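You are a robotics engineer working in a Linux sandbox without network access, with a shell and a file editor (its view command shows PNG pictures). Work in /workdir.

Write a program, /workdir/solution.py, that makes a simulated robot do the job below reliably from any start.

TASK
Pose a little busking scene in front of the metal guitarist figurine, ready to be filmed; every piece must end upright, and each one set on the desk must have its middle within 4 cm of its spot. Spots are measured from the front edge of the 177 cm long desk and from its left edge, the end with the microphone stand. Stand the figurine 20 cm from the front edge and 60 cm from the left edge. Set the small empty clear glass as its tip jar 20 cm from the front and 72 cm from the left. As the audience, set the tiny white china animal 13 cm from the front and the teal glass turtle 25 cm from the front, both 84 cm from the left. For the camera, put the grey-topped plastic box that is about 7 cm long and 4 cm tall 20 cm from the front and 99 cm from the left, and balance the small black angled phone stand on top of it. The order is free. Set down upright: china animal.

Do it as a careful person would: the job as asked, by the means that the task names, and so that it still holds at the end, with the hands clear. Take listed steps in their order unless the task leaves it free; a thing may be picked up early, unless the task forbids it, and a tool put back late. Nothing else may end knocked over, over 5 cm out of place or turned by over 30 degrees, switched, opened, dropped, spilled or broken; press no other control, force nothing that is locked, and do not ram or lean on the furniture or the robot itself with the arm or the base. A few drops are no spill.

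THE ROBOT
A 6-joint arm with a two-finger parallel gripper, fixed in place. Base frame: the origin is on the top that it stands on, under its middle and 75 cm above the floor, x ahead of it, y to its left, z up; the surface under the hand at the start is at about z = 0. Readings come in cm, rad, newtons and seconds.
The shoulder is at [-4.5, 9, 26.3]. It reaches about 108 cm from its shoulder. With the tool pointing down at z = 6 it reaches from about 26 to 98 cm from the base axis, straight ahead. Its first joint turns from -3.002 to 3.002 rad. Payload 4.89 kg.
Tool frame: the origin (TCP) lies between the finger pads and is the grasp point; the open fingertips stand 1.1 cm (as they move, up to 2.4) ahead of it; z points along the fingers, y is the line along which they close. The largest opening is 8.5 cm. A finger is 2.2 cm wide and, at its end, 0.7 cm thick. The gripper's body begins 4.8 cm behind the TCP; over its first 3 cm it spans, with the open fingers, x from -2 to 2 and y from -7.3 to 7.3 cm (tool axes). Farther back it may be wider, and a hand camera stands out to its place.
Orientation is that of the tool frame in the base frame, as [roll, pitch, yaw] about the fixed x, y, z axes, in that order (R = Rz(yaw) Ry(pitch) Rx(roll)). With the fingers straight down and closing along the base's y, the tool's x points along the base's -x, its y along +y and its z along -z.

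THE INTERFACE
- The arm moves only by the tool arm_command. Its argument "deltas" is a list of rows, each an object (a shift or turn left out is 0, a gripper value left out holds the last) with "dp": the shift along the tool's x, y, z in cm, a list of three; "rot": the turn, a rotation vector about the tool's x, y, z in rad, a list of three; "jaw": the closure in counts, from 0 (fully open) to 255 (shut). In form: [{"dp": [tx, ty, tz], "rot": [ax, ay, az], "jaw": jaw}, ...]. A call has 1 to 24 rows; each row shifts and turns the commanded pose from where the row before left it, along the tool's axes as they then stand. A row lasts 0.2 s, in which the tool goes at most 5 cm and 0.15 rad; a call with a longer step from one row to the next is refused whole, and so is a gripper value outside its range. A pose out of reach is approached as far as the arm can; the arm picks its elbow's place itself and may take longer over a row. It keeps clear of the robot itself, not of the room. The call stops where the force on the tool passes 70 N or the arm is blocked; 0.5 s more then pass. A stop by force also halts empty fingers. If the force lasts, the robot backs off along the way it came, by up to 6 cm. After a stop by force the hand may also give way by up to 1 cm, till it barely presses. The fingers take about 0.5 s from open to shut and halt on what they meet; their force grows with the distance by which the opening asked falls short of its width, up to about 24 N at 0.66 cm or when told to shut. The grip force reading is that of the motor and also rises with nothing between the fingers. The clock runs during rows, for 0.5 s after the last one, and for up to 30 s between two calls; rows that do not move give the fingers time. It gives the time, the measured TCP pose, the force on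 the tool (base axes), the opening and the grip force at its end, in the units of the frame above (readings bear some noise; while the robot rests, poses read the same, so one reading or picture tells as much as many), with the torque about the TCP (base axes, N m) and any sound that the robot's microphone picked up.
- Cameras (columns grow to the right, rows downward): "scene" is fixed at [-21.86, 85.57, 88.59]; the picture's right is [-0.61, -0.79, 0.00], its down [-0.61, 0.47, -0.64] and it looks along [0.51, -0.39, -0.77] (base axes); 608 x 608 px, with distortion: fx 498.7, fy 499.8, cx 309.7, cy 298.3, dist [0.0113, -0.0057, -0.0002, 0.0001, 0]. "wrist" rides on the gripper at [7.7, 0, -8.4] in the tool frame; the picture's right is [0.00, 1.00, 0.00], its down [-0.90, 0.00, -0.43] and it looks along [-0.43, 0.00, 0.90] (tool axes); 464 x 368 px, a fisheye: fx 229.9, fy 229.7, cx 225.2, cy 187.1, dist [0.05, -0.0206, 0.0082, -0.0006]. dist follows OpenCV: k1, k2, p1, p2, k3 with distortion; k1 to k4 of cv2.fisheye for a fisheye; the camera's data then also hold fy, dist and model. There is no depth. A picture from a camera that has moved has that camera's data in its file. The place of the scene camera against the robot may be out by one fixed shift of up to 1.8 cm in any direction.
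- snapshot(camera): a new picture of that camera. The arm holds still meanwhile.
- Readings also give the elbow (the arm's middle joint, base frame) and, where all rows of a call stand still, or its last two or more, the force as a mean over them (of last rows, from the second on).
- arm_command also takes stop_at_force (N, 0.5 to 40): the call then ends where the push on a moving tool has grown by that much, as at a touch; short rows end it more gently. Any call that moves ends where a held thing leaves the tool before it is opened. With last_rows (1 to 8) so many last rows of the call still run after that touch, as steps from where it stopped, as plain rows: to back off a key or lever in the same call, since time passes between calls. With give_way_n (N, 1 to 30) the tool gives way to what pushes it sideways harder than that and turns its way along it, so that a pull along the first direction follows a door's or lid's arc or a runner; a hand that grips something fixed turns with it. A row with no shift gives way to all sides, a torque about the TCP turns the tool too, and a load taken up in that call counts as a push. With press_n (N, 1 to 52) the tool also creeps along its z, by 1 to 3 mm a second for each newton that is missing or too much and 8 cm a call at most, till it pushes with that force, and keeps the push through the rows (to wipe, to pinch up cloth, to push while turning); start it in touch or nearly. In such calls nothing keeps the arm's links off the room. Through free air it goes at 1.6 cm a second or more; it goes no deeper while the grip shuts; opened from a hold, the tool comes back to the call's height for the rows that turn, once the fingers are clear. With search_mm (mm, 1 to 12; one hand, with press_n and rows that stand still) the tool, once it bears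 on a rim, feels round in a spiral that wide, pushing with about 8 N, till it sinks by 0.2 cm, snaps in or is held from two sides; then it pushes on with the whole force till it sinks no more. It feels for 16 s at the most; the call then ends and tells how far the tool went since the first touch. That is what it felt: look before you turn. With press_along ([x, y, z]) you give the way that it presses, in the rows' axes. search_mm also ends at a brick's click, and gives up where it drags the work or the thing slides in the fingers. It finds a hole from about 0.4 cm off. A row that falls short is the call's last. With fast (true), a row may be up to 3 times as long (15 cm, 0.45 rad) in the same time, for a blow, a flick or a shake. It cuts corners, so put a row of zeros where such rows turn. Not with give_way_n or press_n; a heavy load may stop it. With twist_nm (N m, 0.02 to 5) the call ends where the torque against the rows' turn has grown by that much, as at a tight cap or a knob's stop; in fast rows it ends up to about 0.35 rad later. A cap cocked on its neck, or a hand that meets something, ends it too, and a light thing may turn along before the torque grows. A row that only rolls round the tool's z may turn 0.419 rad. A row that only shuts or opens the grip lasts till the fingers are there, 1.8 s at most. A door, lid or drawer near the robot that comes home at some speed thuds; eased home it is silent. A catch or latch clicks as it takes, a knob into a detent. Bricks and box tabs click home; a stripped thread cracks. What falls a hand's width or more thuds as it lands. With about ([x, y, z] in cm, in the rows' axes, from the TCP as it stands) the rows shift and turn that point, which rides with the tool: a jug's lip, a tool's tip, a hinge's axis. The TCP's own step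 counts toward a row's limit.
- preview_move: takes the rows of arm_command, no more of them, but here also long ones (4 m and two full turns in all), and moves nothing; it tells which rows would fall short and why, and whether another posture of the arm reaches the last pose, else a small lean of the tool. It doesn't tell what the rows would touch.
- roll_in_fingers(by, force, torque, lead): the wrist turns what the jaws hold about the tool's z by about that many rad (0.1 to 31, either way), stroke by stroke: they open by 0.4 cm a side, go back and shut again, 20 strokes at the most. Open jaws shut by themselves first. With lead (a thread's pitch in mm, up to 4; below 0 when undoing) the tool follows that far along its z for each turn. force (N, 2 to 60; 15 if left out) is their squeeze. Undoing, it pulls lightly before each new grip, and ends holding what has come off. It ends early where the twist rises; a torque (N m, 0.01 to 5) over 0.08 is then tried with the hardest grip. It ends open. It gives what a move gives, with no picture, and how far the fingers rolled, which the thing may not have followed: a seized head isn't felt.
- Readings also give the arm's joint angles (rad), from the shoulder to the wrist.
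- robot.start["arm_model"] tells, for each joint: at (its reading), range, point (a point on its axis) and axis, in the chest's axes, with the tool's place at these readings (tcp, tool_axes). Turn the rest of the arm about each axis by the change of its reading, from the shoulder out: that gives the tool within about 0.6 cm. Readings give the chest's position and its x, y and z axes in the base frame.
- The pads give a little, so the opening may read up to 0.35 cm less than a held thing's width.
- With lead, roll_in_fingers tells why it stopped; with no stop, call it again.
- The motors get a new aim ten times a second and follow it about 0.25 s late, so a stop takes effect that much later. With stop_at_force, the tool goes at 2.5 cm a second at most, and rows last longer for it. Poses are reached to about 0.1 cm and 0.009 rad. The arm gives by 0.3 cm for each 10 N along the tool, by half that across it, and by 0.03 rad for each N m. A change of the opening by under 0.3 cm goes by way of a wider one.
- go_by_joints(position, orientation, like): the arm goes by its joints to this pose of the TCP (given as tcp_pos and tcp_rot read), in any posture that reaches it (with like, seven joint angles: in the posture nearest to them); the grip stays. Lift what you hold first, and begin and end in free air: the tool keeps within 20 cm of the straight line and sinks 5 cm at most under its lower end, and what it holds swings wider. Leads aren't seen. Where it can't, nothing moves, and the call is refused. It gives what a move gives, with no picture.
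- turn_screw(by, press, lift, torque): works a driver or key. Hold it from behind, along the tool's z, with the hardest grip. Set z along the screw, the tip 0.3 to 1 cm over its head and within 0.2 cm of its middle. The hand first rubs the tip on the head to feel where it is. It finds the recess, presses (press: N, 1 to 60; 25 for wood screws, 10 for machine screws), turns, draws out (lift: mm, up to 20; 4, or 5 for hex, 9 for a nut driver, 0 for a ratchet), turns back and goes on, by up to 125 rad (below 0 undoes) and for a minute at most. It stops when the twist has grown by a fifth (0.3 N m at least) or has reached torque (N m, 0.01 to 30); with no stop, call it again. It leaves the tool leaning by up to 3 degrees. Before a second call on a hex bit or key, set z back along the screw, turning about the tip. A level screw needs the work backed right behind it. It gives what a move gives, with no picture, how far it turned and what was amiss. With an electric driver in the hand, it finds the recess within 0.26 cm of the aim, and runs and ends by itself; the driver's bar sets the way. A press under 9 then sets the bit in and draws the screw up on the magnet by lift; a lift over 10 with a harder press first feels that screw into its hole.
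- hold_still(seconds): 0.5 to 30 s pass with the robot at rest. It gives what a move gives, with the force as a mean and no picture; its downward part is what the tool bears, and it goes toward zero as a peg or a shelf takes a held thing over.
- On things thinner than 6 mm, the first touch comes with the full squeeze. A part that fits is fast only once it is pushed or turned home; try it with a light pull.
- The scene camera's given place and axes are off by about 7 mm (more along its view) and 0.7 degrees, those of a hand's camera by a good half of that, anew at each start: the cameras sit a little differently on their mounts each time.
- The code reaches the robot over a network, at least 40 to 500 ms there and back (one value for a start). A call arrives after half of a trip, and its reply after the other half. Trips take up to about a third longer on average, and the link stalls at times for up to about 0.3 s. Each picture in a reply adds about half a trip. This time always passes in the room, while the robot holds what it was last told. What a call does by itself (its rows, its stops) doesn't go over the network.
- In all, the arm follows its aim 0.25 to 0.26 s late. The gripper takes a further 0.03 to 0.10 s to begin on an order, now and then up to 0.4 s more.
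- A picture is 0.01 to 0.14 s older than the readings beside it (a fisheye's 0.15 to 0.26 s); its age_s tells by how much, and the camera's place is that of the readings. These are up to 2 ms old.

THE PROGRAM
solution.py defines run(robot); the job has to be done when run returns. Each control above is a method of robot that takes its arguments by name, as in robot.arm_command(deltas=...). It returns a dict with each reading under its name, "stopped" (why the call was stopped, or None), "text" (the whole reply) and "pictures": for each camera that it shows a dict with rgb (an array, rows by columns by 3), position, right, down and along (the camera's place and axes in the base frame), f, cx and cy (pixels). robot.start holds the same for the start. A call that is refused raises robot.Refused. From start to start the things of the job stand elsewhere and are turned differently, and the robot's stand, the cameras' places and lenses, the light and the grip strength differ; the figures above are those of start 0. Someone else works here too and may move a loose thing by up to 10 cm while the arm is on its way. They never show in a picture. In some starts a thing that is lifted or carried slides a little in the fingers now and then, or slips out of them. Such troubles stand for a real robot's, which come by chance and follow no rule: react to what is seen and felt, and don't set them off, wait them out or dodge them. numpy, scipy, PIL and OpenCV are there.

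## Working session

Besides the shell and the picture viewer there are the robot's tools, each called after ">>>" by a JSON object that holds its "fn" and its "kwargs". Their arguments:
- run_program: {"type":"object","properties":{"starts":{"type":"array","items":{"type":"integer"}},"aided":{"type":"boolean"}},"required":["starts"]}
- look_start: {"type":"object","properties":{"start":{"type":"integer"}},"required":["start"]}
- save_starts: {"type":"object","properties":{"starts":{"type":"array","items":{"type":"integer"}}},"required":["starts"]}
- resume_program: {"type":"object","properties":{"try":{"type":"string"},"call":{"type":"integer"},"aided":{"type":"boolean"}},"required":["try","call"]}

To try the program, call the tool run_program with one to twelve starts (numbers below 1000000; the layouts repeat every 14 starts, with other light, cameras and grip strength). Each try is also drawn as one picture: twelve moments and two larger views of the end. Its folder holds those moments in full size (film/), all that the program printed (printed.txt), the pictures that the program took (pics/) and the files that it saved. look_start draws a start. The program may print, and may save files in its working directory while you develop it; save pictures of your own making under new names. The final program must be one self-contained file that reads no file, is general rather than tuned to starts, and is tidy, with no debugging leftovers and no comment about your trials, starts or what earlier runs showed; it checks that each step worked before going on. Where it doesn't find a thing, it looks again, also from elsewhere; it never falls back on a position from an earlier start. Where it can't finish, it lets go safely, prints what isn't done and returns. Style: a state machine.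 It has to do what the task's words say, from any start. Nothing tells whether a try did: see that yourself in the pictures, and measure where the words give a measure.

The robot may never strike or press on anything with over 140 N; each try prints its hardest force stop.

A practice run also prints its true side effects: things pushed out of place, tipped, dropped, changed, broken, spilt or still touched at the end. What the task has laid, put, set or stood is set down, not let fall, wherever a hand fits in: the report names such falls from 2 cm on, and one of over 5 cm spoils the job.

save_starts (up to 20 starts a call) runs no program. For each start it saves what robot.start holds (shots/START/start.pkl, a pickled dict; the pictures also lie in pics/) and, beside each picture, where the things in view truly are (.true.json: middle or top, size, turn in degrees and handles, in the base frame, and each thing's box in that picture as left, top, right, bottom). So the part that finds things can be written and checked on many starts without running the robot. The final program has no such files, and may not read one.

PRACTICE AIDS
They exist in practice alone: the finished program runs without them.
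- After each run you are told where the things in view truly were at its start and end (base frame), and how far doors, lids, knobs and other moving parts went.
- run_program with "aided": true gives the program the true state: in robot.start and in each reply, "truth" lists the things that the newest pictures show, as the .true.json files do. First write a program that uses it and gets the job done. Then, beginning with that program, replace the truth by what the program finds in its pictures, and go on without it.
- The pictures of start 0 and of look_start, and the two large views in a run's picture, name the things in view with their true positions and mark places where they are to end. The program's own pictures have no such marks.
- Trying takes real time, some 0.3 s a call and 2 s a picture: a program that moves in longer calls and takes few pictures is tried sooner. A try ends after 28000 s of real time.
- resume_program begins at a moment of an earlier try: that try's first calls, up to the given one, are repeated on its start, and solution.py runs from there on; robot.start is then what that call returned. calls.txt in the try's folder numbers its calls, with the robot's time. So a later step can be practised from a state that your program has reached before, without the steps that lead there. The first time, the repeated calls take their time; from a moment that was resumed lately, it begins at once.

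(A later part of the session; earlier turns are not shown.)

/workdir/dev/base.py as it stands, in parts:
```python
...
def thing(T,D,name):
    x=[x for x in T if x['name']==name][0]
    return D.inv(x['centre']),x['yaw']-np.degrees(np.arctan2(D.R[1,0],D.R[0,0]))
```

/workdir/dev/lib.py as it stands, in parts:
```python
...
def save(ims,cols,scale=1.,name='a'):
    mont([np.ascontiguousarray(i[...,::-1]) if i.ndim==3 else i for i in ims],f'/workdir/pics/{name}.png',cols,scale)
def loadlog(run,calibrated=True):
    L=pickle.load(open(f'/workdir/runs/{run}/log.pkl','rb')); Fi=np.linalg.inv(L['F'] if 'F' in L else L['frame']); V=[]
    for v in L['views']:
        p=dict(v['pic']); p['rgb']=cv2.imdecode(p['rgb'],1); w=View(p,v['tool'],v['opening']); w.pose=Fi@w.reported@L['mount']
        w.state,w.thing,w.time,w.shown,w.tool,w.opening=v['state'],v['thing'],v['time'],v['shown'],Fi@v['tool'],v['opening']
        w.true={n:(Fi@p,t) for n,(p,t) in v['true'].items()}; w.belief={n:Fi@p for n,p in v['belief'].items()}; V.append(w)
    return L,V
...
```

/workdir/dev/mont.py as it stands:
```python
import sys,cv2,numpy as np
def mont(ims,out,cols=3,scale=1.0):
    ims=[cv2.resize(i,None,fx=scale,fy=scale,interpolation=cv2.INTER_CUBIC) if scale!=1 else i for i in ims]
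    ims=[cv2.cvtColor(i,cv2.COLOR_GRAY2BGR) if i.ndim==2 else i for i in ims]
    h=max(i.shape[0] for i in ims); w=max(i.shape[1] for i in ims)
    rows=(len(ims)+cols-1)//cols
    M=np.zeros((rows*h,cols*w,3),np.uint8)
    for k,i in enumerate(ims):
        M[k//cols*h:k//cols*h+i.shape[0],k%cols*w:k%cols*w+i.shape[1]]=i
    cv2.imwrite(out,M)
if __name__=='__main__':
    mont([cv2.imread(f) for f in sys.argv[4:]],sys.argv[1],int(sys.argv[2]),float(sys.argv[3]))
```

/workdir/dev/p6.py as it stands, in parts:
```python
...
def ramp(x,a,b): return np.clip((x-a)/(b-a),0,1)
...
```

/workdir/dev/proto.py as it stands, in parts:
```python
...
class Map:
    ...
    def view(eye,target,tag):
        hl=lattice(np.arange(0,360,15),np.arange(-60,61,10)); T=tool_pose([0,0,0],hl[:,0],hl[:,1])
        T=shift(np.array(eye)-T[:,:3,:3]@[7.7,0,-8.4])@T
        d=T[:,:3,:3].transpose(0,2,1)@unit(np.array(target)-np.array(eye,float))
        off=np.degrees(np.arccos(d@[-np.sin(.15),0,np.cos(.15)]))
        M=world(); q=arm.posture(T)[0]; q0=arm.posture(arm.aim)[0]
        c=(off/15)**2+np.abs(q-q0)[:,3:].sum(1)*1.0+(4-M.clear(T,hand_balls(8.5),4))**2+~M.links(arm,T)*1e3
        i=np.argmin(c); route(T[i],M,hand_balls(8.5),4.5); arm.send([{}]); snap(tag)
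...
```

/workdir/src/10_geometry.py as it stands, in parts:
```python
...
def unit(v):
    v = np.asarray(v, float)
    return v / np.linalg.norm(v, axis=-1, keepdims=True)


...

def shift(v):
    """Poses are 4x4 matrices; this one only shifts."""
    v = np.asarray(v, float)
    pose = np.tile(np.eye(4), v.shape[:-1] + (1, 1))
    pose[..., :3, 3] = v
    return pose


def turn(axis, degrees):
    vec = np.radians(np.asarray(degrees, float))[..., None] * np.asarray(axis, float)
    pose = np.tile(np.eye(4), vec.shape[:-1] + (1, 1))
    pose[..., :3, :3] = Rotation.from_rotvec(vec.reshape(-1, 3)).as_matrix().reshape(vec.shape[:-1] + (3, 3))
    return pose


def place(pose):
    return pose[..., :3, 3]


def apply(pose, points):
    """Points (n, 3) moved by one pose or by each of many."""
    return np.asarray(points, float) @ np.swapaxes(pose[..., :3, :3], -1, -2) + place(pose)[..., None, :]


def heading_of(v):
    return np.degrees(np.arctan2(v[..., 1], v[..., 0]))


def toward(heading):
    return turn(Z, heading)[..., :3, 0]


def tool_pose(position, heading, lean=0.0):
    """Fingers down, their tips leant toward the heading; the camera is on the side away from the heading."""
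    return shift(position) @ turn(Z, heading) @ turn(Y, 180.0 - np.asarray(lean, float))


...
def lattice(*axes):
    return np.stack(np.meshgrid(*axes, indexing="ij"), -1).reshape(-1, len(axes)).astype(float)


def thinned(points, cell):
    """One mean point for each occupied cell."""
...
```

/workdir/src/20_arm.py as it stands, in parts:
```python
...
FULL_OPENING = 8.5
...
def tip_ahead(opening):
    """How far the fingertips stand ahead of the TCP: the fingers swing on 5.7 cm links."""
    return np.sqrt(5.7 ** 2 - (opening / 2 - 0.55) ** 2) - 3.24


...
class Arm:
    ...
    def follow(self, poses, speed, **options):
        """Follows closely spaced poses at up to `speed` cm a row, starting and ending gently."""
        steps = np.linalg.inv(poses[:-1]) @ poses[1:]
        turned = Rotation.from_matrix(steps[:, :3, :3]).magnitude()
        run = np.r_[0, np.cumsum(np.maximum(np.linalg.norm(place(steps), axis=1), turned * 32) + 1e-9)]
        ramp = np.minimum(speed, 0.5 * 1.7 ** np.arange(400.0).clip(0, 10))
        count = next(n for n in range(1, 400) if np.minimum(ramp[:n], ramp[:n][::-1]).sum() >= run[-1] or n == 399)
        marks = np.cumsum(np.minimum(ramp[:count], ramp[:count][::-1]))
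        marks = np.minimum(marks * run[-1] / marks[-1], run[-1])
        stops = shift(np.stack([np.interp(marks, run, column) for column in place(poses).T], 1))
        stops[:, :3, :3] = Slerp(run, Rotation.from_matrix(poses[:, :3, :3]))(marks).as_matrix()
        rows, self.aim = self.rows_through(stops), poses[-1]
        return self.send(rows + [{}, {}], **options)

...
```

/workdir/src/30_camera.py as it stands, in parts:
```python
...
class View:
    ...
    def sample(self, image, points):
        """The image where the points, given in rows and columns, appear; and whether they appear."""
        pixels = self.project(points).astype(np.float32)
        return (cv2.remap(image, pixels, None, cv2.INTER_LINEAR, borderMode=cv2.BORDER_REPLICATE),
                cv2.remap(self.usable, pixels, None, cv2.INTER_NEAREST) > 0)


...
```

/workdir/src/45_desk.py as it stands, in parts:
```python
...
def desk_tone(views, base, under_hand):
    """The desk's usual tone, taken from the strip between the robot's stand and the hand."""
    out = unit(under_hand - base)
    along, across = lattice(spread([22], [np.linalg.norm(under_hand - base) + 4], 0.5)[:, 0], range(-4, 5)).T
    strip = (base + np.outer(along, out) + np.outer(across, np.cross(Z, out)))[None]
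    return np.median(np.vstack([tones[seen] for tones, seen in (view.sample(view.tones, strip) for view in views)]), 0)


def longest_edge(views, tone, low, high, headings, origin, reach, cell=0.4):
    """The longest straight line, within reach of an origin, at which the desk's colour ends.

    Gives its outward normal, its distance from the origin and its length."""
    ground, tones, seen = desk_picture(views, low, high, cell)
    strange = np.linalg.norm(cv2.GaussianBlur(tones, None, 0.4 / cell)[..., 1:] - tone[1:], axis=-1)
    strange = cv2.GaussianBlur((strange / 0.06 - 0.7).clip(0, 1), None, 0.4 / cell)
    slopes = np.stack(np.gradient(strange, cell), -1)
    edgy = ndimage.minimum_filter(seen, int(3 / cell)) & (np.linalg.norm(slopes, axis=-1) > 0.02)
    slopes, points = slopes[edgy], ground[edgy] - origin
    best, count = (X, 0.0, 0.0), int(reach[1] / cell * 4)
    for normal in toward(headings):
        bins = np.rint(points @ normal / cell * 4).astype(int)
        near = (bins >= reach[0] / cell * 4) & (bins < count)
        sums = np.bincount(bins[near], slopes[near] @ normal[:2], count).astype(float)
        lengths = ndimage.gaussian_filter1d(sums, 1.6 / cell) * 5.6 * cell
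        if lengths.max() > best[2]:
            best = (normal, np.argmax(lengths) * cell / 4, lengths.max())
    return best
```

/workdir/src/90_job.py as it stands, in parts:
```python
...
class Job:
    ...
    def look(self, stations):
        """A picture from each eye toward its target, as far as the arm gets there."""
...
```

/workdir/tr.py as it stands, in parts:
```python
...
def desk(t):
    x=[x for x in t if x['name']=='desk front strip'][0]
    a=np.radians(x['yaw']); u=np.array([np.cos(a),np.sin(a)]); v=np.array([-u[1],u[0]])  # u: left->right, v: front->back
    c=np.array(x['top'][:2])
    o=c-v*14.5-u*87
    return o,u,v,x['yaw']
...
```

View /workdir/pics/a.png

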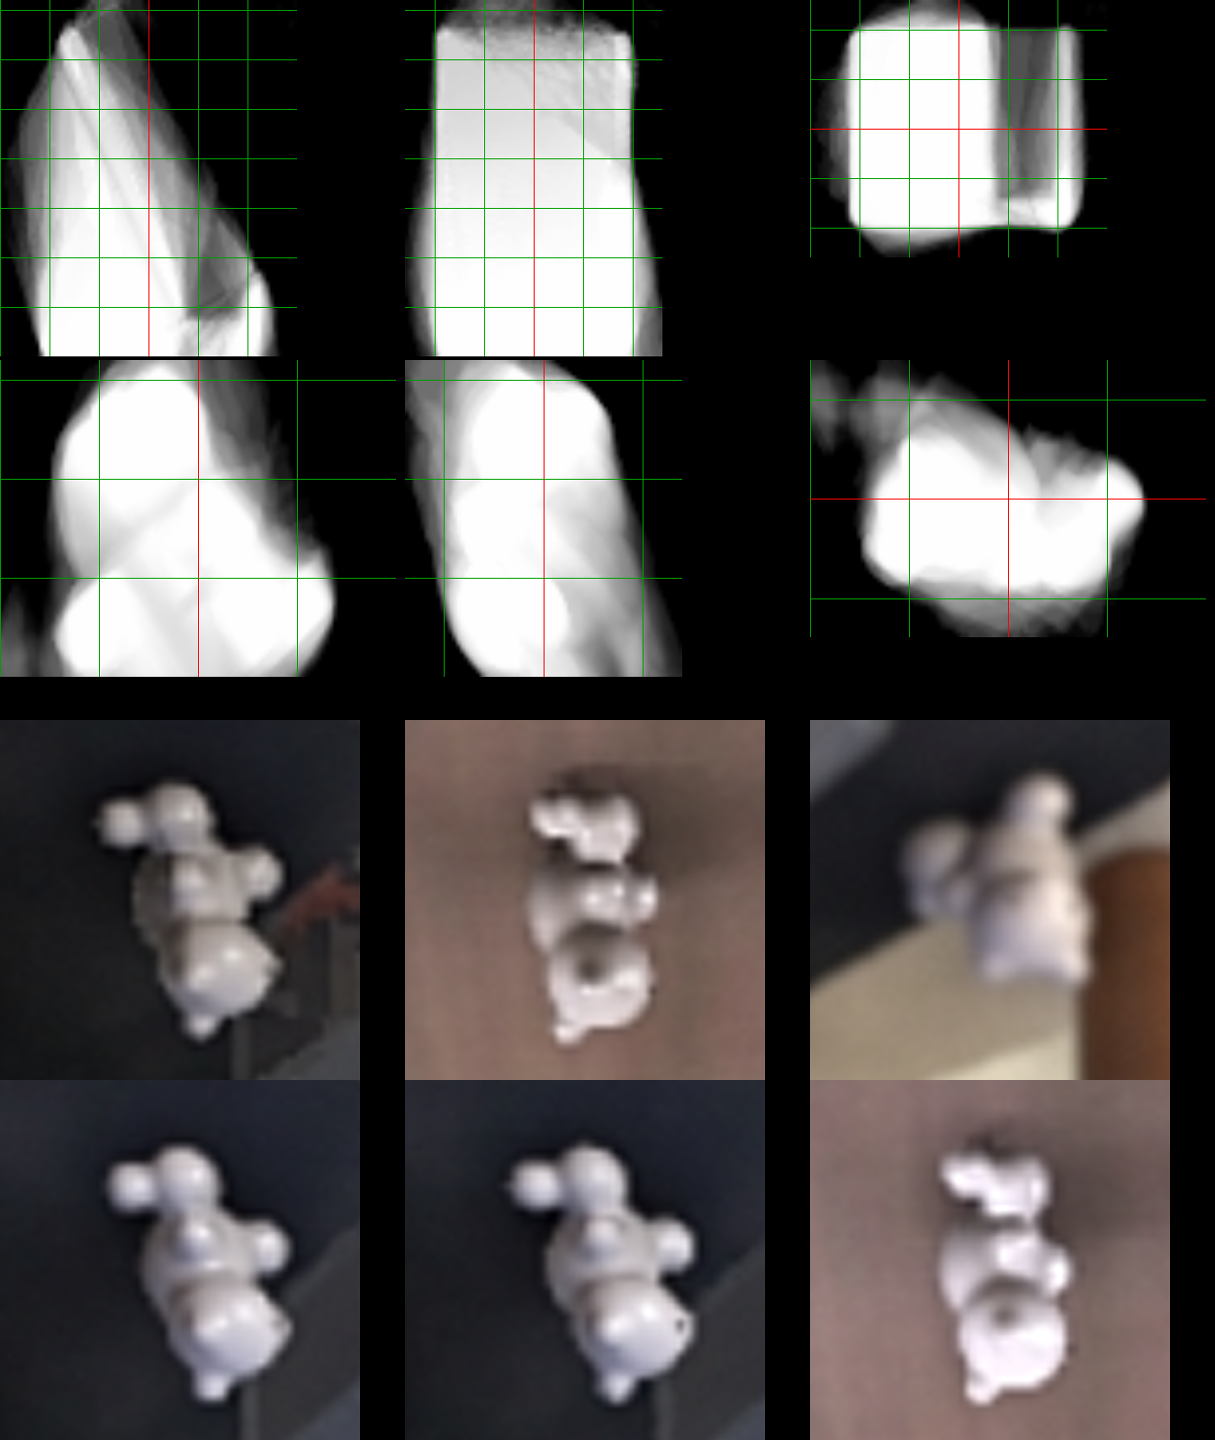

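```bash
cd /workdir
python3 - <<'EOF'
import re
s=open('src/10_geometry.py').read()
s=s.replace('''def shift(v):''','''def ramp(x, zero, one):
    return np.clip((x - zero) / (one - zero), 0, 1)


def shift(v):''')
open('src/10_geometry.py','w').write(s)
s=open('src/20_arm.py').read()
s=s.replace("ramp = np.minimum(speed","paces = np.minimum(speed").replace("np.minimum(ramp[:n], ramp[:n][::-1])","np.minimum(paces[:n], paces[:n][::-1])").replace("np.minimum(ramp[:count], ramp[:count][::-1])","np.minimum(paces[:count], paces[:count][::-1])")
open('src/20_arm.py','w').write(s)
s=open('src/45_desk.py').read()
s=s.replace("(strange / 0.06 - 0.7).clip(0, 1)","ramp(strange, 0.04, 0.1)")
open('src/45_desk.py','w').write(s)
EOF
cat > src/50_things.py <<'EOF'
# ---------------------------------------------------------------- the things


def egg(centre, radii, lowest=-90):
    """Corners on an ellipsoid, from the given latitude up."""
    angles = np.radians(lattice(np.arange(0, 360, 24), np.linspace(lowest, 90, 8)))
    ring = np.cos(angles[:, 1])
    sphere = np.c_[ring * np.cos(angles[:, 0]), ring * np.sin(angles[:, 0]), np.sin(angles[:, 1])]
    return np.unique(sphere.round(6), axis=0) * radii + centre


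def block(low, high):
    return lattice(*zip(low, high))


def rod(start, end, radius):
    return np.vstack([point + radius * np.vstack([np.eye(3), -np.eye(3)]) for point in (start, end)])


def hoop(radius, z):
    return radius * toward(np.arange(0, 360, 15)) + z * Z


def coolness(tones):
    return tones[..., 2] - tones[..., 1]


def looks_metal(beside, _):
    return np.maximum(ramp(coolness(beside), 0.05, 0.14), ramp(beside[..., 0], -0.15, -0.45))


def looks_clear(beside, _):
    return ramp(coolness(beside), 0.015, 0.075) * ramp(np.abs(beside[..., 0]), 0.5, 0.25)


def looks_grey(beside, overall):
    return ramp(coolness(beside), 0.07, 0.17) * ramp(beside[..., 0], -0.2, 0.2) * ramp(overall[..., 1], -0.3, -0.22)


def looks_black(beside, overall):
    return ramp(beside[..., 0], -0.3, -0.7) * ramp(overall[..., 1], 0.3, 0.1)


def looks_teal(_, overall):
    return ramp(overall[..., 1], -0.15, -0.27) * ramp(np.abs(overall[..., 2] - 0.1), 0.3, 0.15)


def looks_white(_, overall):
    return (ramp(overall[..., 0], -0.3, 0.2) * ramp(coolness(overall), 0.03, 0.11)
            * ramp(overall[..., 1], -0.28, -0.2))


@dataclass(eq=False)
class Thing:
    """A thing of the job. Its frame has z up when it stands, with the origin in the face that it stands on."""
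    name: str
    spot: tuple                 # cm from the desk's left and front edge
    parts: list                 # the corners of its convex parts
    look: object                # how much tones are its own, from how they differ from the desk beside and overall
    blobs: list                 # heights and radii of the patches of its colour, as seen from above
    pinches: list               # points that go between the pads
    closings: tuple             # headings along which the fingers may close
    width: float                # between the pads
    opening: float              # on the way in
    depths: tuple               # how far the fingertips may pass the pinch
    squeeze: float = 1.0        # by how much the fingers are asked to close further than the width
    middle: tuple = (0, 0, 0)
    face: list = None           # the parts that have its colour, where not all do
    symmetry: int = 360         # the turn after which it looks the same
    shelved: bool = False       # whether it may also be on the shelf
    pose: np.ndarray = None     # None while it is not known where the thing is
    last_place: np.ndarray = None
    tries: int = 0
    studied: bool = False

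    @cached_property
    def corners(self):
        return np.vstack(self.parts)

    @cached_property
    def points(self):
        shares = lattice(range(19), range(19))
        shares = np.c_[shares, 18 - shares.sum(1)][shares.sum(1) <= 18] / 18
        return thinned(np.vstack([(shares @ part[ConvexHull(part).simplices]).reshape(-1, 3)
                                  for part in self.parts]), 0.4)

    @cached_property
    def height(self):
        return self.corners[:, 2].max()

    @cached_property
    def heart(self):
        return np.add(self.middle, self.height / 2 * Z)

    @cached_property
    def radius(self):
        return np.linalg.norm(self.corners - self.heart, axis=1).max()

    @cached_property
    def grasps(self):
        """Tool poses in the thing's frame, and for each the cost of how little of the pads it uses."""
        pinch, closing, flip, lean, depth, aside = lattice(
            range(len(self.pinches)), self.closings, (90, 270), range(-60, 61, 5 if self.tight else 15),
            self.depths, (-0.5, -0.25, 0, 0.25, 0.5) if self.width < 2 else (0,)).T
        along = shift(np.c_[aside, 0 * aside, depth - tip_ahead(self.width)])
        poses = tool_pose(np.array(self.pinches, float)[pinch.astype(int)], closing + flip, lean) @ along
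        return poses, 0.3 * pinch + 3 * (max(self.depths) - depth) + 3 * aside ** 2

    @property
    def tight(self):
        return self.opening - self.width < 1.6

    @property
    def upright(self):
        return self.pose is not None and self.pose[2, 2] > 0.95

    @property
    def surface(self):
        return apply(self.pose, self.points)

    @property
    def support(self):
        """The height of what it rests on."""
        return apply(self.pose, self.corners)[:, 2].min()

    @property
    def centre(self):
        return apply(self.pose, [self.heart])[0]


def things_of_the_job():
    any_way = range(0, 180, 15)
    figurine = Thing(
        "guitarist figurine", (60, 20), middle=(0.7, -0.3, 0), look=looks_metal, blobs=[(0.3, 2.8), (16.3, 1.4)],
        parts=[block((-3.25, -2.25, 0), (3.25, 2.25, 0.3)), egg((0.2, -0.2, 15.8), 1.05),
               egg((0.2, -0.2, 16.8), (1.45, 1.45, 0.9), 0), rod((0.5, 0, 14.8), (1.5, 0, 8.7), 0.45),
               rod((1.5, 0, 8.7), (1.5, 0, 0.5), 0.4), rod((1.5, 0, 8.7), (-1.3, -0.4, 0.5), 0.4),
               rod((0.5, 0, 13.5), (-1.9, -0.3, 12.3), 0.35), rod((-1.9, -0.3, 12.3), (-2.3, -0.8, 9.5), 0.35),
               rod((0.5, 0, 13.5), (4.8, -0.6, 12.3), 0.35), rod((-1.0, -0.8, 8.0), (6.3, -1.5, 14.3), 0.35),
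               rod((-4.2, -0.2, 7.0), (0.5, -0.9, 9.2), 0.4), rod((-1.25, -0.8, 3.8), (0.5, -0.9, 9.2), 0.4)],
        pinches=[(0.2, -0.2, 16.8)], closings=any_way, width=2.8, opening=5.5, depths=(2.3,))
    glass = Thing(
        "glass", (72, 20), look=looks_clear, blobs=[(1.8, 2.2)], symmetry=15,
        parts=[np.vstack([hoop(1.8, 0), hoop(2.4, 3.6)])],
        pinches=[(0, 0, 3.2)], closings=any_way, width=4.75, opening=7.0, depths=(1.5, 2.2))
    box = Thing(
        "box", (99, 20), look=looks_grey, blobs=[(4.1, 2.9)], symmetry=180,
        parts=[block((-3.3, -2.4, 0), (3.3, 2.4, 4.1))], face=[block((-3.3, -2.4, 3.9), (3.3, 2.4, 4.1))],
        pinches=[(0, 0, 2.6)], closings=(90,), width=4.8, opening=7.0, depths=(1.0, 1.6))
    stand = Thing(
        "phone stand", (99, 20), look=looks_black, blobs=[(1.5, 2.3)],
        parts=[block((-2.2, -2, 0), (2.3, 2, 0.4)), block((2.0, -2, 0), (2.3, 2, 1.6)),
               np.vstack([block((0.4, -2, 0.4), (0.8, 2, 0.4)), block((-1.8, -2, 6.5), (-1.4, 2, 6.5))]),
               np.vstack([block((-2.1, -0.3, 0.4), (0.4, 0.3, 0.4)), block((-1.2, -0.3, 4.5), (-1.1, 0.3, 4.5))])],
        pinches=[(-0.6, 0, 3.8)], closings=(90,), width=4.0, opening=6.2, depths=(1.2, 1.9))
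    turtle = Thing(
        "turtle", (84, 25), middle=(0.6, 0, 0), look=looks_teal, blobs=[(2.0, 4.0)], shelved=True,
        parts=[egg((0, 0, 0.6), (4.9, 3.55, 4.6), 0), egg((6, 0, 2.4), (1.3, 0.9, 0.9))]
        + [egg((x, y, 0.6), (0.8, 0.8, 0.6)) for x in (-3.7, 3.5) for y in (-3.2, 3.2)],
        pinches=[(x, 0, 0.9) for x in (0, 0.4, 0.8)], closings=(90,), width=7.05, opening=FULL_OPENING,
        depths=(0.0, 0.15, 0.3, 0.45, 0.6), squeeze=2.4)
    animal = Thing(
        "china animal", (84, 13), look=looks_white, blobs=[(1.2, 1.0)], shelved=True,
        parts=[egg((-0.6, -0.05, 2.05), 0.68), egg((-0.35, 0.1, 0.9), (0.75, 0.75, 0.9)),
               egg((-1, -0.4, 0.38), 0.38), egg((0.55, -0.4, 0.45), 0.45), egg((1.1, 0.1, 0.55), 0.3)],
        pinches=[(-0.52, 0, 1.9)], closings=range(0, 180, 6), width=1.45, opening=2.5, depths=(0.5, 0.75, 1.0),
        squeeze=0.4)
    return [figurine, glass, box, stand, turtle, animal]


EOF
cat > src/55_sight.py <<'EOF'
# ---------------------------------------------------------------- finding things in pictures


def likeness(thing, view, points, cell, desk):
    """How much the view looks like the thing at a grid of points, and whether it shows them."""
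    tones, seen = view.sample(view.tones, points)
    tones = tones - desk.astype(np.float32)
    bare = np.float32(seen & (np.linalg.norm(tones[..., 1:], axis=-1) < 0.09))
    window = (int(13 / cell), int(13 / cell))
    ground = cv2.blur(tones * bare[..., None], window) / (cv2.blur(bare, window)[..., None] + 0.01)
    return np.float32(thing.look(tones - ground, tones)), seen


def better_part(values, counted):
    """The mean of the better two thirds of the counted values, since a thing is often hidden from some views."""
    ranked = -np.sort(np.where(counted, -values, np.inf), axis=0)
    share = np.maximum(np.ceil(counted.sum(0) * 2 / 3), min(len(values), 2))
    taken = np.isfinite(ranked) & (np.arange(len(values)).reshape((-1,) + (1,) * (values.ndim - 1)) < share)
    return np.where(taken, ranked, 0).sum(0) / share


def blob_places(thing, views, desk, low, high, level, cell=0.4):
    """Places on a level where the views agree on patches of the thing's colour and size, with their strengths."""
    xs, ys = np.arange(low[0], high[0], cell), np.arange(low[1], high[1], cell)
    floor, strength = lattice(xs, ys, [level]).reshape(len(xs), len(ys), 3), 0.0
    for height, radius in thing.blobs:
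        alike, seen = map(np.array, zip(*[likeness(thing, view, floor + height * Z, cell, desk) for view in views]))
        inner, outer = ([cv2.GaussianBlur(layer, None, size * radius / cell) for layer in alike]
                        for size in (0.45, 1.3))
        strength += better_part(np.array(inner) - outer, seen) / len(thing.blobs)
    peaks = (strength == ndimage.maximum_filter(strength, int(3 / cell))) & (strength > 0.05)
    return list(zip(strength[peaks], floor[peaks]))


class Patch:
    """A view redrawn round one place, on a square that faces the camera."""

    SIZE = 96

    def __init__(self, view, thing, centre, desk, others):
        self.eye, self.cell = place(view.pose), (2.6 * thing.radius + 3) / self.SIZE
        self.distance, along = np.linalg.norm(centre - self.eye), unit(centre - self.eye)
        right = unit(np.cross(view.pose[:3, 1], along))
        self.axes = np.array([right, np.cross(along, right), along]).T
        offsets = (np.dstack(np.meshgrid(range(self.SIZE), range(self.SIZE))) - self.SIZE / 2) * self.cell
        self.alike, seen = likeness(thing, view, centre + offsets @ self.axes.T[:2], self.cell, desk)
        for other in others:
            if other.height > thing.height or np.linalg.norm(other.centre - self.eye) < self.distance:
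                seen &= cv2.dilate(self.drawn(other.parts, other.pose), np.ones((3, 3))) == 0
        self.seen, self.band = np.float32(seen), min(0.3 * thing.radius, 0.6) / self.cell
        self.cover = cv2.GaussianBlur(self.seen, None, self.band) + 1e-3

    def drawn(self, parts, pose):
        mask = np.zeros((self.SIZE, self.SIZE), np.uint8)
        local = (apply(pose, np.vstack(parts)) - self.eye) @ self.axes
        pixels = local[:, :2] * self.distance / self.cell / np.maximum(local[:, 2:], 2.0) + self.SIZE / 2
        for corners in np.split(np.int32(16 * pixels.clip(-900, 900)), np.cumsum([len(part) for part in parts[:-1]])):
            if len(corners):
                cv2.fillConvexPoly(mask, cv2.convexHull(corners), 1, shift=4)
        return mask

    def match(self, parts, pose):
        """How much of the outline is in sight, how much of that shows, and the seen share of the shape."""
        whole = self.drawn(parts, pose)
        mask = whole * self.seen
        weights = mask - self.seen * cv2.GaussianBlur(mask, None, self.band) / self.cover
        return np.vdot(weights, mask), np.vdot(weights, self.alike), mask.sum() / (whole.sum() + 1.0)


class Sighting:
    """What some views show of a thing at about one place."""

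    def __init__(self, thing, views, centre, desk, others):
        self.thing = thing
        near = sorted(views, key=lambda view: np.linalg.norm(place(view.pose) - centre))
        shown = [view for view in near if view.sample(view.usable, centre[None, None])[1].all() or len(views) == 1]
        self.patches = [Patch(view, thing, centre, desk, others) for view in shown[:8]]

    def matches(self, pose):
        return np.reshape([patch.match(self.thing.face or self.thing.parts, pose) for patch in self.patches], (-1, 3)).T

    def merit(self, pose):
        outline, shown, _ = self.matches(pose)
        return np.sum(shown / np.sqrt(np.maximum(outline, 0) + 5))

    def quality(self, pose):
        """The share of the outline that the views show: near 1 for the thing itself in its true pose."""
        outline, shown, share = self.matches(pose)
        return float(better_part(shown / (outline + 1), share > 0.4)) if self.patches else 0.0

    def fitted(self, pose, freedoms, step=0.6):
        """The best pose near this one, by ever smaller steps; of shifts x, y, z and turns x, y, z only the free."""
        best, moves = self.merit(pose), np.vstack([np.eye(6)[list(freedoms)], -np.eye(6)[list(freedoms)]])
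        for _ in range(40):
            before = best
            for move in step * moves:
                centre = apply(pose, [self.thing.heart])[0]
                trial = shift(centre + move[:3]) @ turn(move[3:], 90 / self.thing.radius) @ shift(-centre) @ pose
                merit = self.merit(trial)
                if merit > best:
                    best, pose = merit, trial
            step = step / 2 if best == before else step
            if step < 0.03:
                break
        return pose

    def best_of(self, poses, freedoms, count):
        """The best fit that starts from one of the `count` best of these poses."""
        order = np.argsort([-self.merit(pose) for pose in poses])
        return max((self.fitted(pose, freedoms) for pose in poses[order[:count]]), key=self.merit)


def standing_fits(thing, views, desk, others, low, high, levels, count):
    """The thing's likeliest upright poses within a part of the room, each with its quality, the best first."""
    places = sorted((found for level in levels for found in blob_places(thing, views, desk, low, high, level)),
                    key=lambda found: -found[0])
    fits = []
    for _, foot in places[:count]:
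        sighting = Sighting(thing, views, foot + thing.height / 2 * Z, desk, others)
        freedoms = [0, 1] + [2] * bool(foot[2] > 10) + [5] * (thing.symmetry > 15)
        pose = sighting.best_of(shift(foot) @ turn(Z, np.arange(0, thing.symmetry, 20)), freedoms, 3)
        fits.append((sighting.quality(pose), pose))
    return sorted(fits, key=lambda fit: -fit[0])


EOF
cat > dev/q1.py <<'EOF'
from lib import *
def err(t,pose,T):
    d=place(pose-T); y=(heading_of(pose[:3,0])-heading_of(T[:3,0])+t.symmetry/2)%t.symmetry-t.symmetry/2
    return '%5.2f %5.2f %5.2f %4.0f'%(*d,y)
if __name__=='__main__':
  for r in sys.argv[1:] or ('013_start0','013_start2','013_start9'):
    L,V=loadlog(r); b=apply(np.linalg.inv(L['F']),[[6,0,0]])[0]; tone=desk_tone(V[:4],b,place(V[0].tool)*[1,1,0]); print(r,tone)
    W=[v for v in V[:22] if v.state in('find_front','find_left','survey')]; found=[]
    for t in things_of_the_job():
        t0=time.time(); T=W[-1].true[t.name][0]
        fits=standing_fits(t,W,tone,found,(20,0),(125,90 if t.shelved else 55),[0,24.5] if t.shelved else [0],5)
        print('  %-18s'%t.name,'%.1fs'%(time.time()-t0),err(t,fits[0][1],T),' | '.join('%.2f (%.0f,%.0f,%.0f)'%(q,*place(p)) for q,p in fits))
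        t.pose=fits[0][1]; found.append(t)
EOF
cd dev && python3 q1.py
```

```text
013_start0 [ 4.44  0.13 -0.04]
  guitarist figurine 3.0s  0.09 -0.04  0.00    2 0.57 (79,28,0) | 0.35 (101,34,0) | 0.34 (101,34,0) | 0.17 (91,35,0) | 0.16 (125,51,0)
  glass              0.7s -0.00  0.05  0.00   -5 0.76 (92,27,0) | 0.18 (116,30,0) | 0.16 (28,-2,0) | 0.14 (117,34,0) | 0.07 (36,-1,0)
  box                2.0s -0.06  0.00  0.00   -0 0.81 (101,34,0) | 0.36 (41,36,0) | 0.31 (38,45,0) | 0.18 (127,15,0) | 0.17 (124,51,0)
  phone stand        2.4s -0.04 -0.00  0.00    3 0.68 (91,37,0) | 0.35 (36,56,0) | 0.32 (62,54,0) | 0.27 (44,33,0) | 0.26 (81,48,0)
  turtle             3.1s  0.02  0.09 -0.15   -1 0.60 (82,75,24) | 0.24 (54,67,0) | 0.15 (56,67,0) | 0.14 (125,5,25) | 0.06 (94,81,0)
  china animal       4.5s  0.06 -0.16  0.17   -2 0.79 (60,73,25) | 0.48 (53,61,0) | 0.47 (45,65,0) | 0.43 (81,48,0) | 0.26 (49,73,0)
013_start2 [ 4.73  0.17 -0.07]
  guitarist figurine 2.6s -0.13 -0.06  0.00    2 0.48 (71,27,0) | 0.31 (99,33,0) | 0.24 (98,34,0) | 0.20 (89,34,0) | 0.07 (124,7,0)
  glass              0.6s -0.03  0.01  0.00   -1 0.74 (87,21,0) | 0.22 (116,31,0) | 0.20 (125,6,0) | 0.17 (53,55,0) | 0.15 (117,35,0)
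  box                2.5s -0.05  0.05  0.00    1 0.77 (99,33,0) | 0.34 (38,45,0) | 0.33 (41,36,0) | 0.33 (26,31,0) | 0.21 (122,51,0)
  phone stand        2.9s -0.02 -0.11  0.00    2 0.61 (90,34,0) | 0.32 (36,56,0) | 0.26 (44,33,0) | 0.23 (62,56,0) | 0.19 (118,12,0)
  turtle             2.5s -0.15  0.16 -0.15   -2 0.58 (82,75,24) | 0.16 (110,6,26) | 0.11 (58,65,0) | 0.07 (46,38,23) | 0.06 (115,-0,24)
  china animal       3.3s 30.71 -24.33 -25.30   -8 0.50 (81,48,0) | 0.46 (45,65,0) | 0.45 (53,61,0) | 0.40 (43,65,0) | 0.33 (51,36,26)
013_start9 [4.44 0.15 0.  ]
  guitarist figurine 3.0s  0.10  0.03  0.00    3 0.53 (73,25,0) | 0.26 (62,55,0) | 0.24 (89,35,0) | 0.17 (101,34,0) | 0.17 (44,34,0)
  glass              0.8s -0.06  0.01  0.00    1 0.74 (93,9,0) | 0.22 (35,-1,0) | 0.22 (116,31,0) | 0.20 (117,35,0) | 0.17 (29,-1,0)
  box                1.9s -0.09 -0.09  0.00    1 0.81 (101,34,0) | 0.26 (38,35,0) | 0.24 (27,32,0) | 0.11 (124,48,0) | 0.10 (21,-1,0)
  phone stand        2.4s  0.05 -0.02  0.00    2 0.72 (89,36,0) | 0.36 (36,56,0) | 0.29 (44,33,0) | 0.25 (62,54,0) | 0.15 (120,14,0)
  turtle             3.3s -0.11 -0.14  0.00   -2 0.67 (82,75,24) | 0.25 (54,67,0) | 0.11 (55,65,0) | 0.06 (115,18,23) | 0.00 (56,47,24)
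  china animal       3.5s -0.03 -0.25  0.25    0 0.77 (60,73,26) | 0.41 (81,48,0) | 0.31 (71,74,25) | 0.26 (48,73,0) | 0.22 (18,-0,0)
```

```bash
cd /workdir/dev && cat > q2.py <<'EOF'
from lib import *
T={t.name:t for t in things_of_the_job()}; t=T['china animal']; ims=[]
for r in ('013_start2','013_start0'):
    L,V=loadlog(r); b=apply(np.linalg.inv(L['F']),[[6,0,0]])[0]; tone=desk_tone(V[:4],b,place(V[0].tool)*[1,1,0])
    W=V[:20]; P=W[-1].true[t.name][0]; c=place(P)+1.3*Z
    print(sorted([(round(s,2),*np.round(p[:2]).tolist()) for s,p in blob_places(t,W,tone,(20,0),(125,90),24.5)])[::-1][:8], place(P))
    S=Sighting(t,W,c,tone,[]); o,s,sh=S.matches(P); print(s/o,sh,S.quality(S.fitted(P,[0,1,2,5])))
    shown=[v for v in sorted(W,key=lambda v:np.linalg.norm(place(v.pose)-c)) if v.sample(v.usable,c[None,None])[1].all()][:8]
    A=[];B=[]
    for p,v in zip(S.patches,shown):
        off=(np.dstack(np.meshgrid(range(96),range(96)))-48)*p.cell
        A.append(v.sample(v.rgb,c+off@p.axes.T[:2])[0]); B.append(np.dstack([p.alike*255,p.alike*255,p.drawn(t.parts,P)*200+(1-p.seen)*50]).astype(np.uint8))
    ims+=A+[A[0]*0]*(8-len(A))+B+[A[0]*0]*(8-len(A))
save(ims,8,1.9)
EOF
python3 q2.py
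```

```text
[(np.float64(0.43), 51.0, 36.0), (np.float64(0.4), 50.0, 72.0), (np.float64(0.36), 66.0, 77.0), (np.float64(0.33), 62.0, 77.0), (np.float64(0.32), 92.0, 78.0), (np.float64(0.32), 65.0, 81.0), (np.float64(0.32), 61.0, 80.0), (np.float64(0.3), 87.0, 75.0)] [50.02 72.13 25.3 ]
[0.51 0.66 0.63 0.44 0.37 0.52 0.32] [1. 1. 1. 1. 1. 1. 1.] 0.645571687558447
[(np.float64(0.49), 60.0, 73.0), (np.float64(0.42), 71.0, 74.0), (np.float64(0.38), 66.0, 77.0), (np.float64(0.34), 85.0, 79.0), (np.float64(0.33), 83.0, 80.0), (np.float64(0.33), 64.0, 81.0), (np.float64(0.33), 62.0, 77.0), (np.float64(0.32), 61.0, 81.0)] [60.  73.  25.3]
[0.8  0.74 0.77 0.78 0.69 0.73] [1. 1. 1. 1. 1. 1.] 0.7895688291644524
```

View /workdir/pics/a.png

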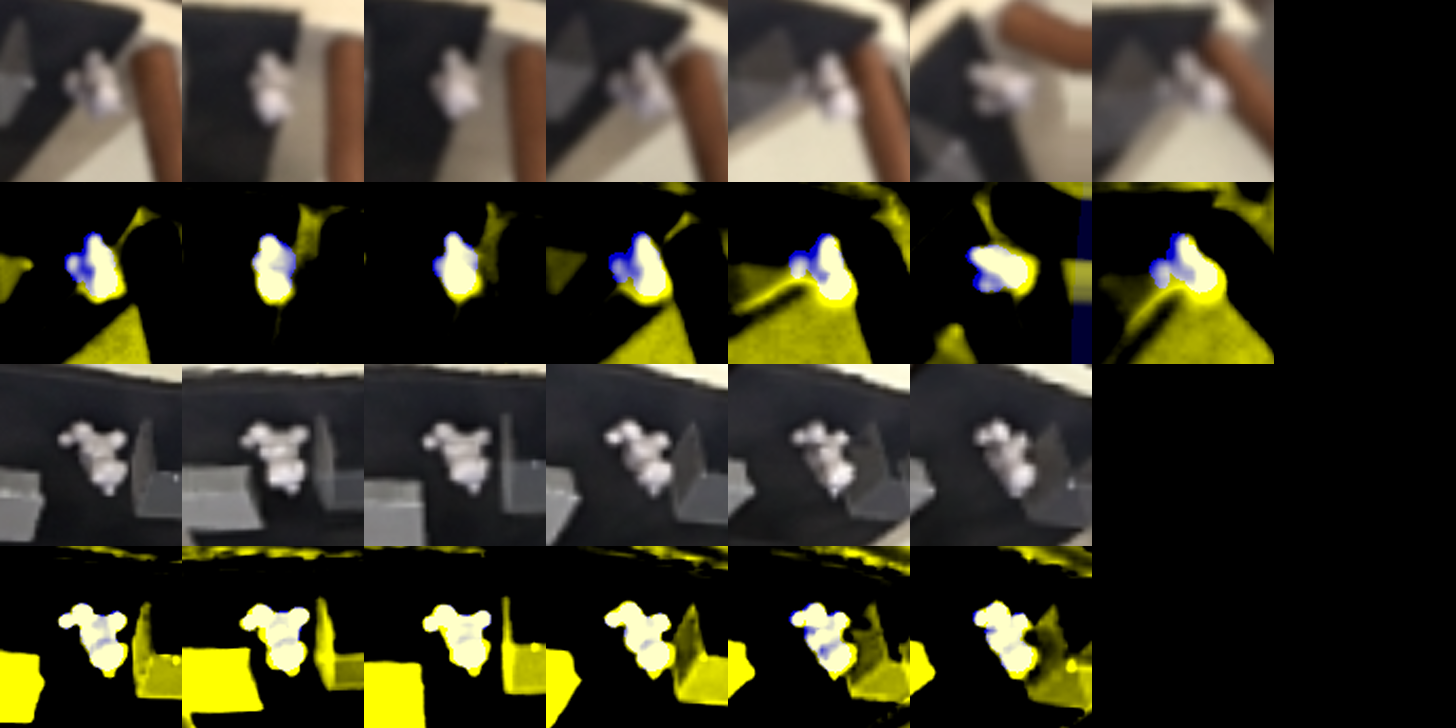

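```bash
cd /workdir && python3 - <<'EOF'
s=open('src/50_things.py').read()
s=s.replace("ramp(overall[..., 0], -0.3, 0.2) * ramp(coolness(overall), 0.03, 0.11)","ramp(overall[..., 0], -0.5, 0.0) * ramp(coolness(overall), 0.07, 0.14)")
open('src/50_things.py','w').write(s)
s=open('dev/lib.py').read()
s+='''
def tone_of(L,V): return desk_tone(V[:9],apply(np.linalg.inv(L['F']),[[6,0,0]])[0],np.array([25.,10,0]))
def err(t,pose,T):
    d=place(pose-T); y=(heading_of(pose[:3,0])-heading_of(T[:3,0])+t.symmetry/2)%t.symmetry-t.symmetry/2
    return '%5.2f %5.2f %5.2f %4.0f'%(*d,y)
'''
open('dev/lib.py','w').write(s)
EOF
cd dev && cat > q3.py <<'EOF'
from lib import *
T={t.name:t for t in things_of_the_job()}; n=sys.argv[1]; t=T[n]
Patch.SIZE=128
groups=[]
for r in ('013_start0','013_start2','013_start9'):
    L,V=loadlog(r); tone=tone_of(L,V); print(tone,np.percentile([np.median(v.tones[v.usable>0,0]) for v in V],[5,50,95]))
    by={}
    for v in V:
        if v.state=='carry' or n not in v.true or v.true[n][1]>10 or (v.state=='study' and v.thing=='phone stand' and sum(w.state=='study' and w.time<v.time for w in V)>6): continue
        P=v.true[n][0]; c=apply(P,[t.heart])[0]
        if n in v.shown and np.linalg.norm(c-place(v.pose))<{'china animal':29,'guitarist figurine':48}.get(n,40): by.setdefault(tuple(np.round(place(P),1)),[]).append(v)
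    for k,W in by.items():
        P=W[0].true[n][0]; S=Sighting(t,W,apply(P,[t.heart])[0],tone,[])
        if S.patches: groups.append([S,P,P])
print([len(g[0].patches) for g in groups])
if n=='china animal':
    x=np.array([(-0.6,-0.05,2.05,.66),(-0.35,0.1,0.85,.75),(-1,-0.4,0.38,.38),(0.55,-0.4,0.42,.42),(1.1,0.1,0.55,.3),(0.2,-0.4,1.3,.28),(-0.3,.3,2.6,.2),(-1.0,0,2.6,.2),(-1,-.5,1.3,.25),(-.4,-.6,1.95,.25)])
    build=lambda x:[egg(b[:3],max(b[3],.1)) for b in x]; steps=(.16,.08,.08,.04,.04,.02)
if n=='guitarist figurine':
    x=np.array([(0.2,-0.2,15.8,1.05,1.45,16.6,0),(-3.25,-2.25,3.25,2.25,0,0,0)]+[(*a,*b,r) for a,b,r in [((0.5, 0, 14.8), (1.5, 0, 8.7), 0.45),((1.5, 0, 8.7), (1.5, 0, 0.5), 0.4), ((1.5, 0, 8.7), (-1.3, -0.4, 0.5), 0.4),((0.5, 0, 13.5), (-1.9, -0.3, 12.3), 0.35), ((-1.9, -0.3, 12.3), (-2.3, -0.8, 9.5), 0.35),((0.5, 0, 13.5), (4.8, -0.6, 12.3), 0.35), ((-1.0, -0.8, 8.0), (6.3, -1.5, 14.3), 0.35),((-4.2, -0.2, 7.0), (0.5, -0.9, 9.2), 0.4), ((-1.25, -0.8, 3.8), (0.5, -0.9, 9.2), 0.4)]])
    build=lambda x:[egg(x[0,:3],x[0,3]),egg((*x[0,:2],x[0,5]),(x[0,4],x[0,4],17.7-x[0,5]),0),block((*x[1,:2],0),(*x[1,2:4],.3))]+[rod(b[:3],b[3:6],max(b[6],.2)) for b in x[2:]]; steps=(.6,.4,.3,.2,.1)
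if n=='phone stand':
    x=np.array([[-2.2,2.3,2.0,1.6,.4,.8,-1.8,-1.4,6.5,-2.1,.3,-1.2,4.5,.4,2]])
    def build(x):
        a=x[0]; w=a[14]; return [block((a[0], -w, 0), (a[1], w, a[13])), block((a[2], -w, 0), (a[1], w, a[3])),np.vstack([block((a[4], -w, 0.4), (a[5], w, 0.4)), block((a[6], -w, a[8]), (a[7], w, a[8]))]),np.vstack([block((a[9], -a[10], 0.4), (0.4, a[10], 0.4)), block((a[11], -a[10], a[12]), (a[11]+.1, a[10], a[12]))])]
    steps=(.4,.4,.2,.1,.05)
if n=='turtle':
    x=np.array([(0,0,.6,4.9,3.55,4.6),(6,0,2.4,1.3,.9,.9)]+[(a,b,.6,.8,.8,.6) for a in (-3.7,3.5) for b in (-3.2,3.2)])
    build=lambda x:[egg(x[0,:3],x[0,3:],0)]+[egg(b[:3],b[3:]) for b in x[1:]]; steps=(.3,.2,.1,.05)
def total(x):
    t.parts=build(x); return sum(S.merit(P) for S,P,_ in groups)
for st in steps:
    best=total(x)
    for i in np.ndindex(x.shape):
        for s in (st,-st):
            y=x.copy(); y[i]+=s; m=total(y)
            if m>best+1e-6: best,x=m,y; break
    total(x)
    if st<steps[0]:
        for g in groups: g[1]=g[0].fitted(g[1],[0,1,5]+[2]*(place(g[2])[2]>10),.1)
    print(st,round(best,1),np.array([S.quality(P) for S,P,_ in groups]))
print(x); print([err(t,P,Q) for _,P,Q in groups])
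EOF
(python3 q3.py 'china animal' > /tmp/o1; python3 q3.py 'phone stand' | tail -n +4 > /tmp/o3 ) & (python3 q3.py 'guitarist figurine' | tail -n +4 > /tmp/o2; python3 q3.py turtle | tail -n +4 > /tmp/o4); wait; cat /tmp/o1 /tmp/o2 /tmp/o3 /tmp/o4
```

```text
[ 4.78  0.17 -0.06] [4.44 4.68 4.86]
[ 4.82  0.2  -0.09] [4.39 4.7  4.86]
[ 4.8   0.16 -0.01] [4.43 4.72 4.85]
[8, 1, 7, 8, 1]
0.16 380.4 [0.72 0.52 0.66 0.75 0.62]
[8, 5, 8, 8, 8, 7]
0.6 321.8 [0.62 0.61 0.5  0.52 0.62 0.59]
[8, 8, 8]
0.4 299.6 [0.69 0.7  0.72]
0.4 301.1 [0.69 0.7  0.72]
[8, 4, 8, 4, 8, 5]
0.3 473.8 [0.74 0.76 0.72 0.73 0.72 0.73]Traceback (most recent call last):
  File "/workdir/dev/q3.py", line 40, in <module>
    for g in groups: g[1]=g[0].fitted(g[1],[0,1,5]+[2]*(place(g[2])[2]>10),.1)
                                                   ~~~^^~~~~~~~~~~~~~~~~~~
TypeError: can't multiply sequence by non-int of type 'numpy.bool'
Traceback (most recent call last):
  File "/workdir/dev/q3.py", line 40, in <module>
    for g in groups: g[1]=g[0].fitted(g[1],[0,1,5]+[2]*(place(g[2])[2]>10),.1)
                                                   ~~~^^~~~~~~~~~~~~~~~~~~
TypeError: can't multiply sequence by non-int of type 'numpy.bool'
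Traceback (most recent call last):
  File "/workdir/dev/q3.py", line 40, in <module>
    for g in groups: g[1]=g[0].fitted(g[1],[0,1,5]+[2]*(place(g[2])[2]>10),.1)
                                                   ~~~^^~~~~~~~~~~~~~~~~~~
TypeError: can't multiply sequence by non-int of type 'numpy.bool'
Traceback (most recent call last):
  File "/workdir/dev/q3.py", line 40, in <module>
    for g in groups: g[1]=g[0].fitted(g[1],[0,1,5]+[2]*(place(g[2])[2]>10),.1)
                                                   ~~~^^~~~~~~~~~~~~~~~~~~
TypeError: can't multiply sequence by non-int of type 'numpy.bool'
```

```bash
cd /workdir/dev && sed -i 's/\[2\]\*(place(g\[2\])\[2\]>10)/[2]*int(place(g[2])[2]>10)/' q3.py
(python3 q3.py 'china animal' | tail -n +4 > /tmp/o1; python3 q3.py 'phone stand' | tail -n +4 > /tmp/o3 ) & (python3 q3.py 'guitarist figurine' | tail -n +4 > /tmp/o2; python3 q3.py turtle | tail -n +4 > /tmp/o4); wait; cat /tmp/o1 /tmp/o2 /tmp/o3 /tmp/o4
```

```text
[8, 1, 7, 8, 1]
0.16 380.4 [0.72 0.52 0.66 0.75 0.62]
0.08 401.2 [0.82 0.64 0.7  0.85 0.75]
0.08 425.4 [0.83 0.65 0.71 0.86 0.76]
0.04 429.3 [0.85 0.67 0.71 0.87 0.79]
0.04 433.3 [0.85 0.69 0.72 0.87 0.8 ]
0.02 435.3 [0.85 0.69 0.72 0.87 0.8 ]
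[[-0.68 -0.13  2.13  0.74]
 [-0.39  0.04  0.99  0.75]
 [-1.06 -0.44  0.48  0.38]
 [ 0.51 -0.44  0.58  0.5 ]
 [ 1.02  0.02  0.63  0.3 ]
 [ 0.3  -0.4   1.32  0.28]
 [-0.62  0.22  2.52  0.2 ]
 [-0.9   0.26  2.66  0.28]
 [-0.88 -0.34  1.3   0.09]
 [-0.22 -0.54  2.03  0.27]]
[' 0.10  0.00  0.00    0', ' 0.00  0.10  0.00    0', ' 0.00 -0.10  0.15    2', ' 0.00 -0.10  0.05    0', '-0.05  0.00  0.00    0']
[8, 5, 8, 8, 8, 7]
0.6 321.8 [0.62 0.61 0.5  0.52 0.62 0.59]
0.4 331.7 [0.66 0.64 0.53 0.58 0.63 0.62]
0.3 350.6 [0.67 0.65 0.54 0.59 0.64 0.63]
0.2 355.5 [0.69 0.68 0.55 0.6  0.67 0.65]
0.1 366.5 [0.7  0.72 0.57 0.62 0.68 0.67]
[[ 0.2  -0.1  16.3   1.05  1.35 17.    0.  ]
 [-3.25 -2.25  3.05  2.05  0.    0.    0.  ]
 [ 0.5  -0.3  15.3   1.4   0.    8.2   0.45]
 [ 0.9   0.1   8.7   1.1   0.4   1.2   0.4 ]
 [ 1.9   0.1   8.7  -1.9   0.1   1.4  -0.2 ]
 [ 0.1   0.1  14.1  -2.2  -0.6  12.3   0.25]
 [-2.4  -0.9  11.8  -2.3  -1.4   9.6  -0.25]
 [ 1.2   0.   14.4   5.   -0.6  12.3   0.35]
 [-1.4  -1.1   7.7   6.1  -1.3  14.2  -0.25]
 [-3.4  -1.2   7.9   0.8  -1.6   8.4  -0.2 ]
 [-1.25 -0.8   4.2   0.4  -1.3   9.2   0.6 ]]
[' 0.20  0.00  0.00   -0', ' 0.25  0.01  0.00   -0', '-0.10 -0.10  0.00    0', '-0.09 -0.11  0.00   -1', '-0.01  0.11  0.00   -1', '-0.01  0.11  0.00   -1']
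[8, 8, 8]
0.4 299.6 [0.69 0.7  0.72]
0.4 301.1 [0.69 0.7  0.72]
0.2 306.6 [0.75 0.68 0.75]
0.1 318.0 [0.79 0.74 0.79]
0.05 326.5 [0.79 0.73 0.8 ]
[[-2.1   2.25  1.95  1.4   0.6   0.6  -1.6  -1.85  6.4  -2.2   1.45 -1.05  4.7   0.45  1.9 ]]
['-0.05  0.05  0.00    0', '-0.05  0.00  0.00    1', ' 0.00 -0.10  0.00    1']
[8, 4, 8, 4, 8, 5]
0.3 473.8 [0.74 0.76 0.72 0.73 0.72 0.73]
0.2 491.2 [0.77 0.81 0.75 0.76 0.76 0.78]
0.1 506.4 [0.77 0.81 0.76 0.77 0.77 0.79]
0.05 512.5 [0.78 0.81 0.76 0.78 0.77 0.79]
[[-0.15  0.    0.6   4.9   3.5   4.6 ]
 [ 5.7  -0.1   1.9   1.4   0.8   0.9 ]
 [-3.8  -3.2   0.8   0.85  0.7   0.5 ]
 [-3.65  3.35  0.65  0.8   0.65  0.65]
 [ 3.45 -3.25  0.65  0.8   0.75  0.2 ]
 [ 3.5   3.3   0.8   0.8   0.6   0.6 ]]
[' 0.10  0.09 -0.10    1', ' 0.11  0.04  0.00    1', ' 0.05  0.04  0.00    1', ' 0.05 -0.01  0.00    1', ' 0.05 -0.11  0.00    1', ' 0.01 -0.01  0.00    1']
```

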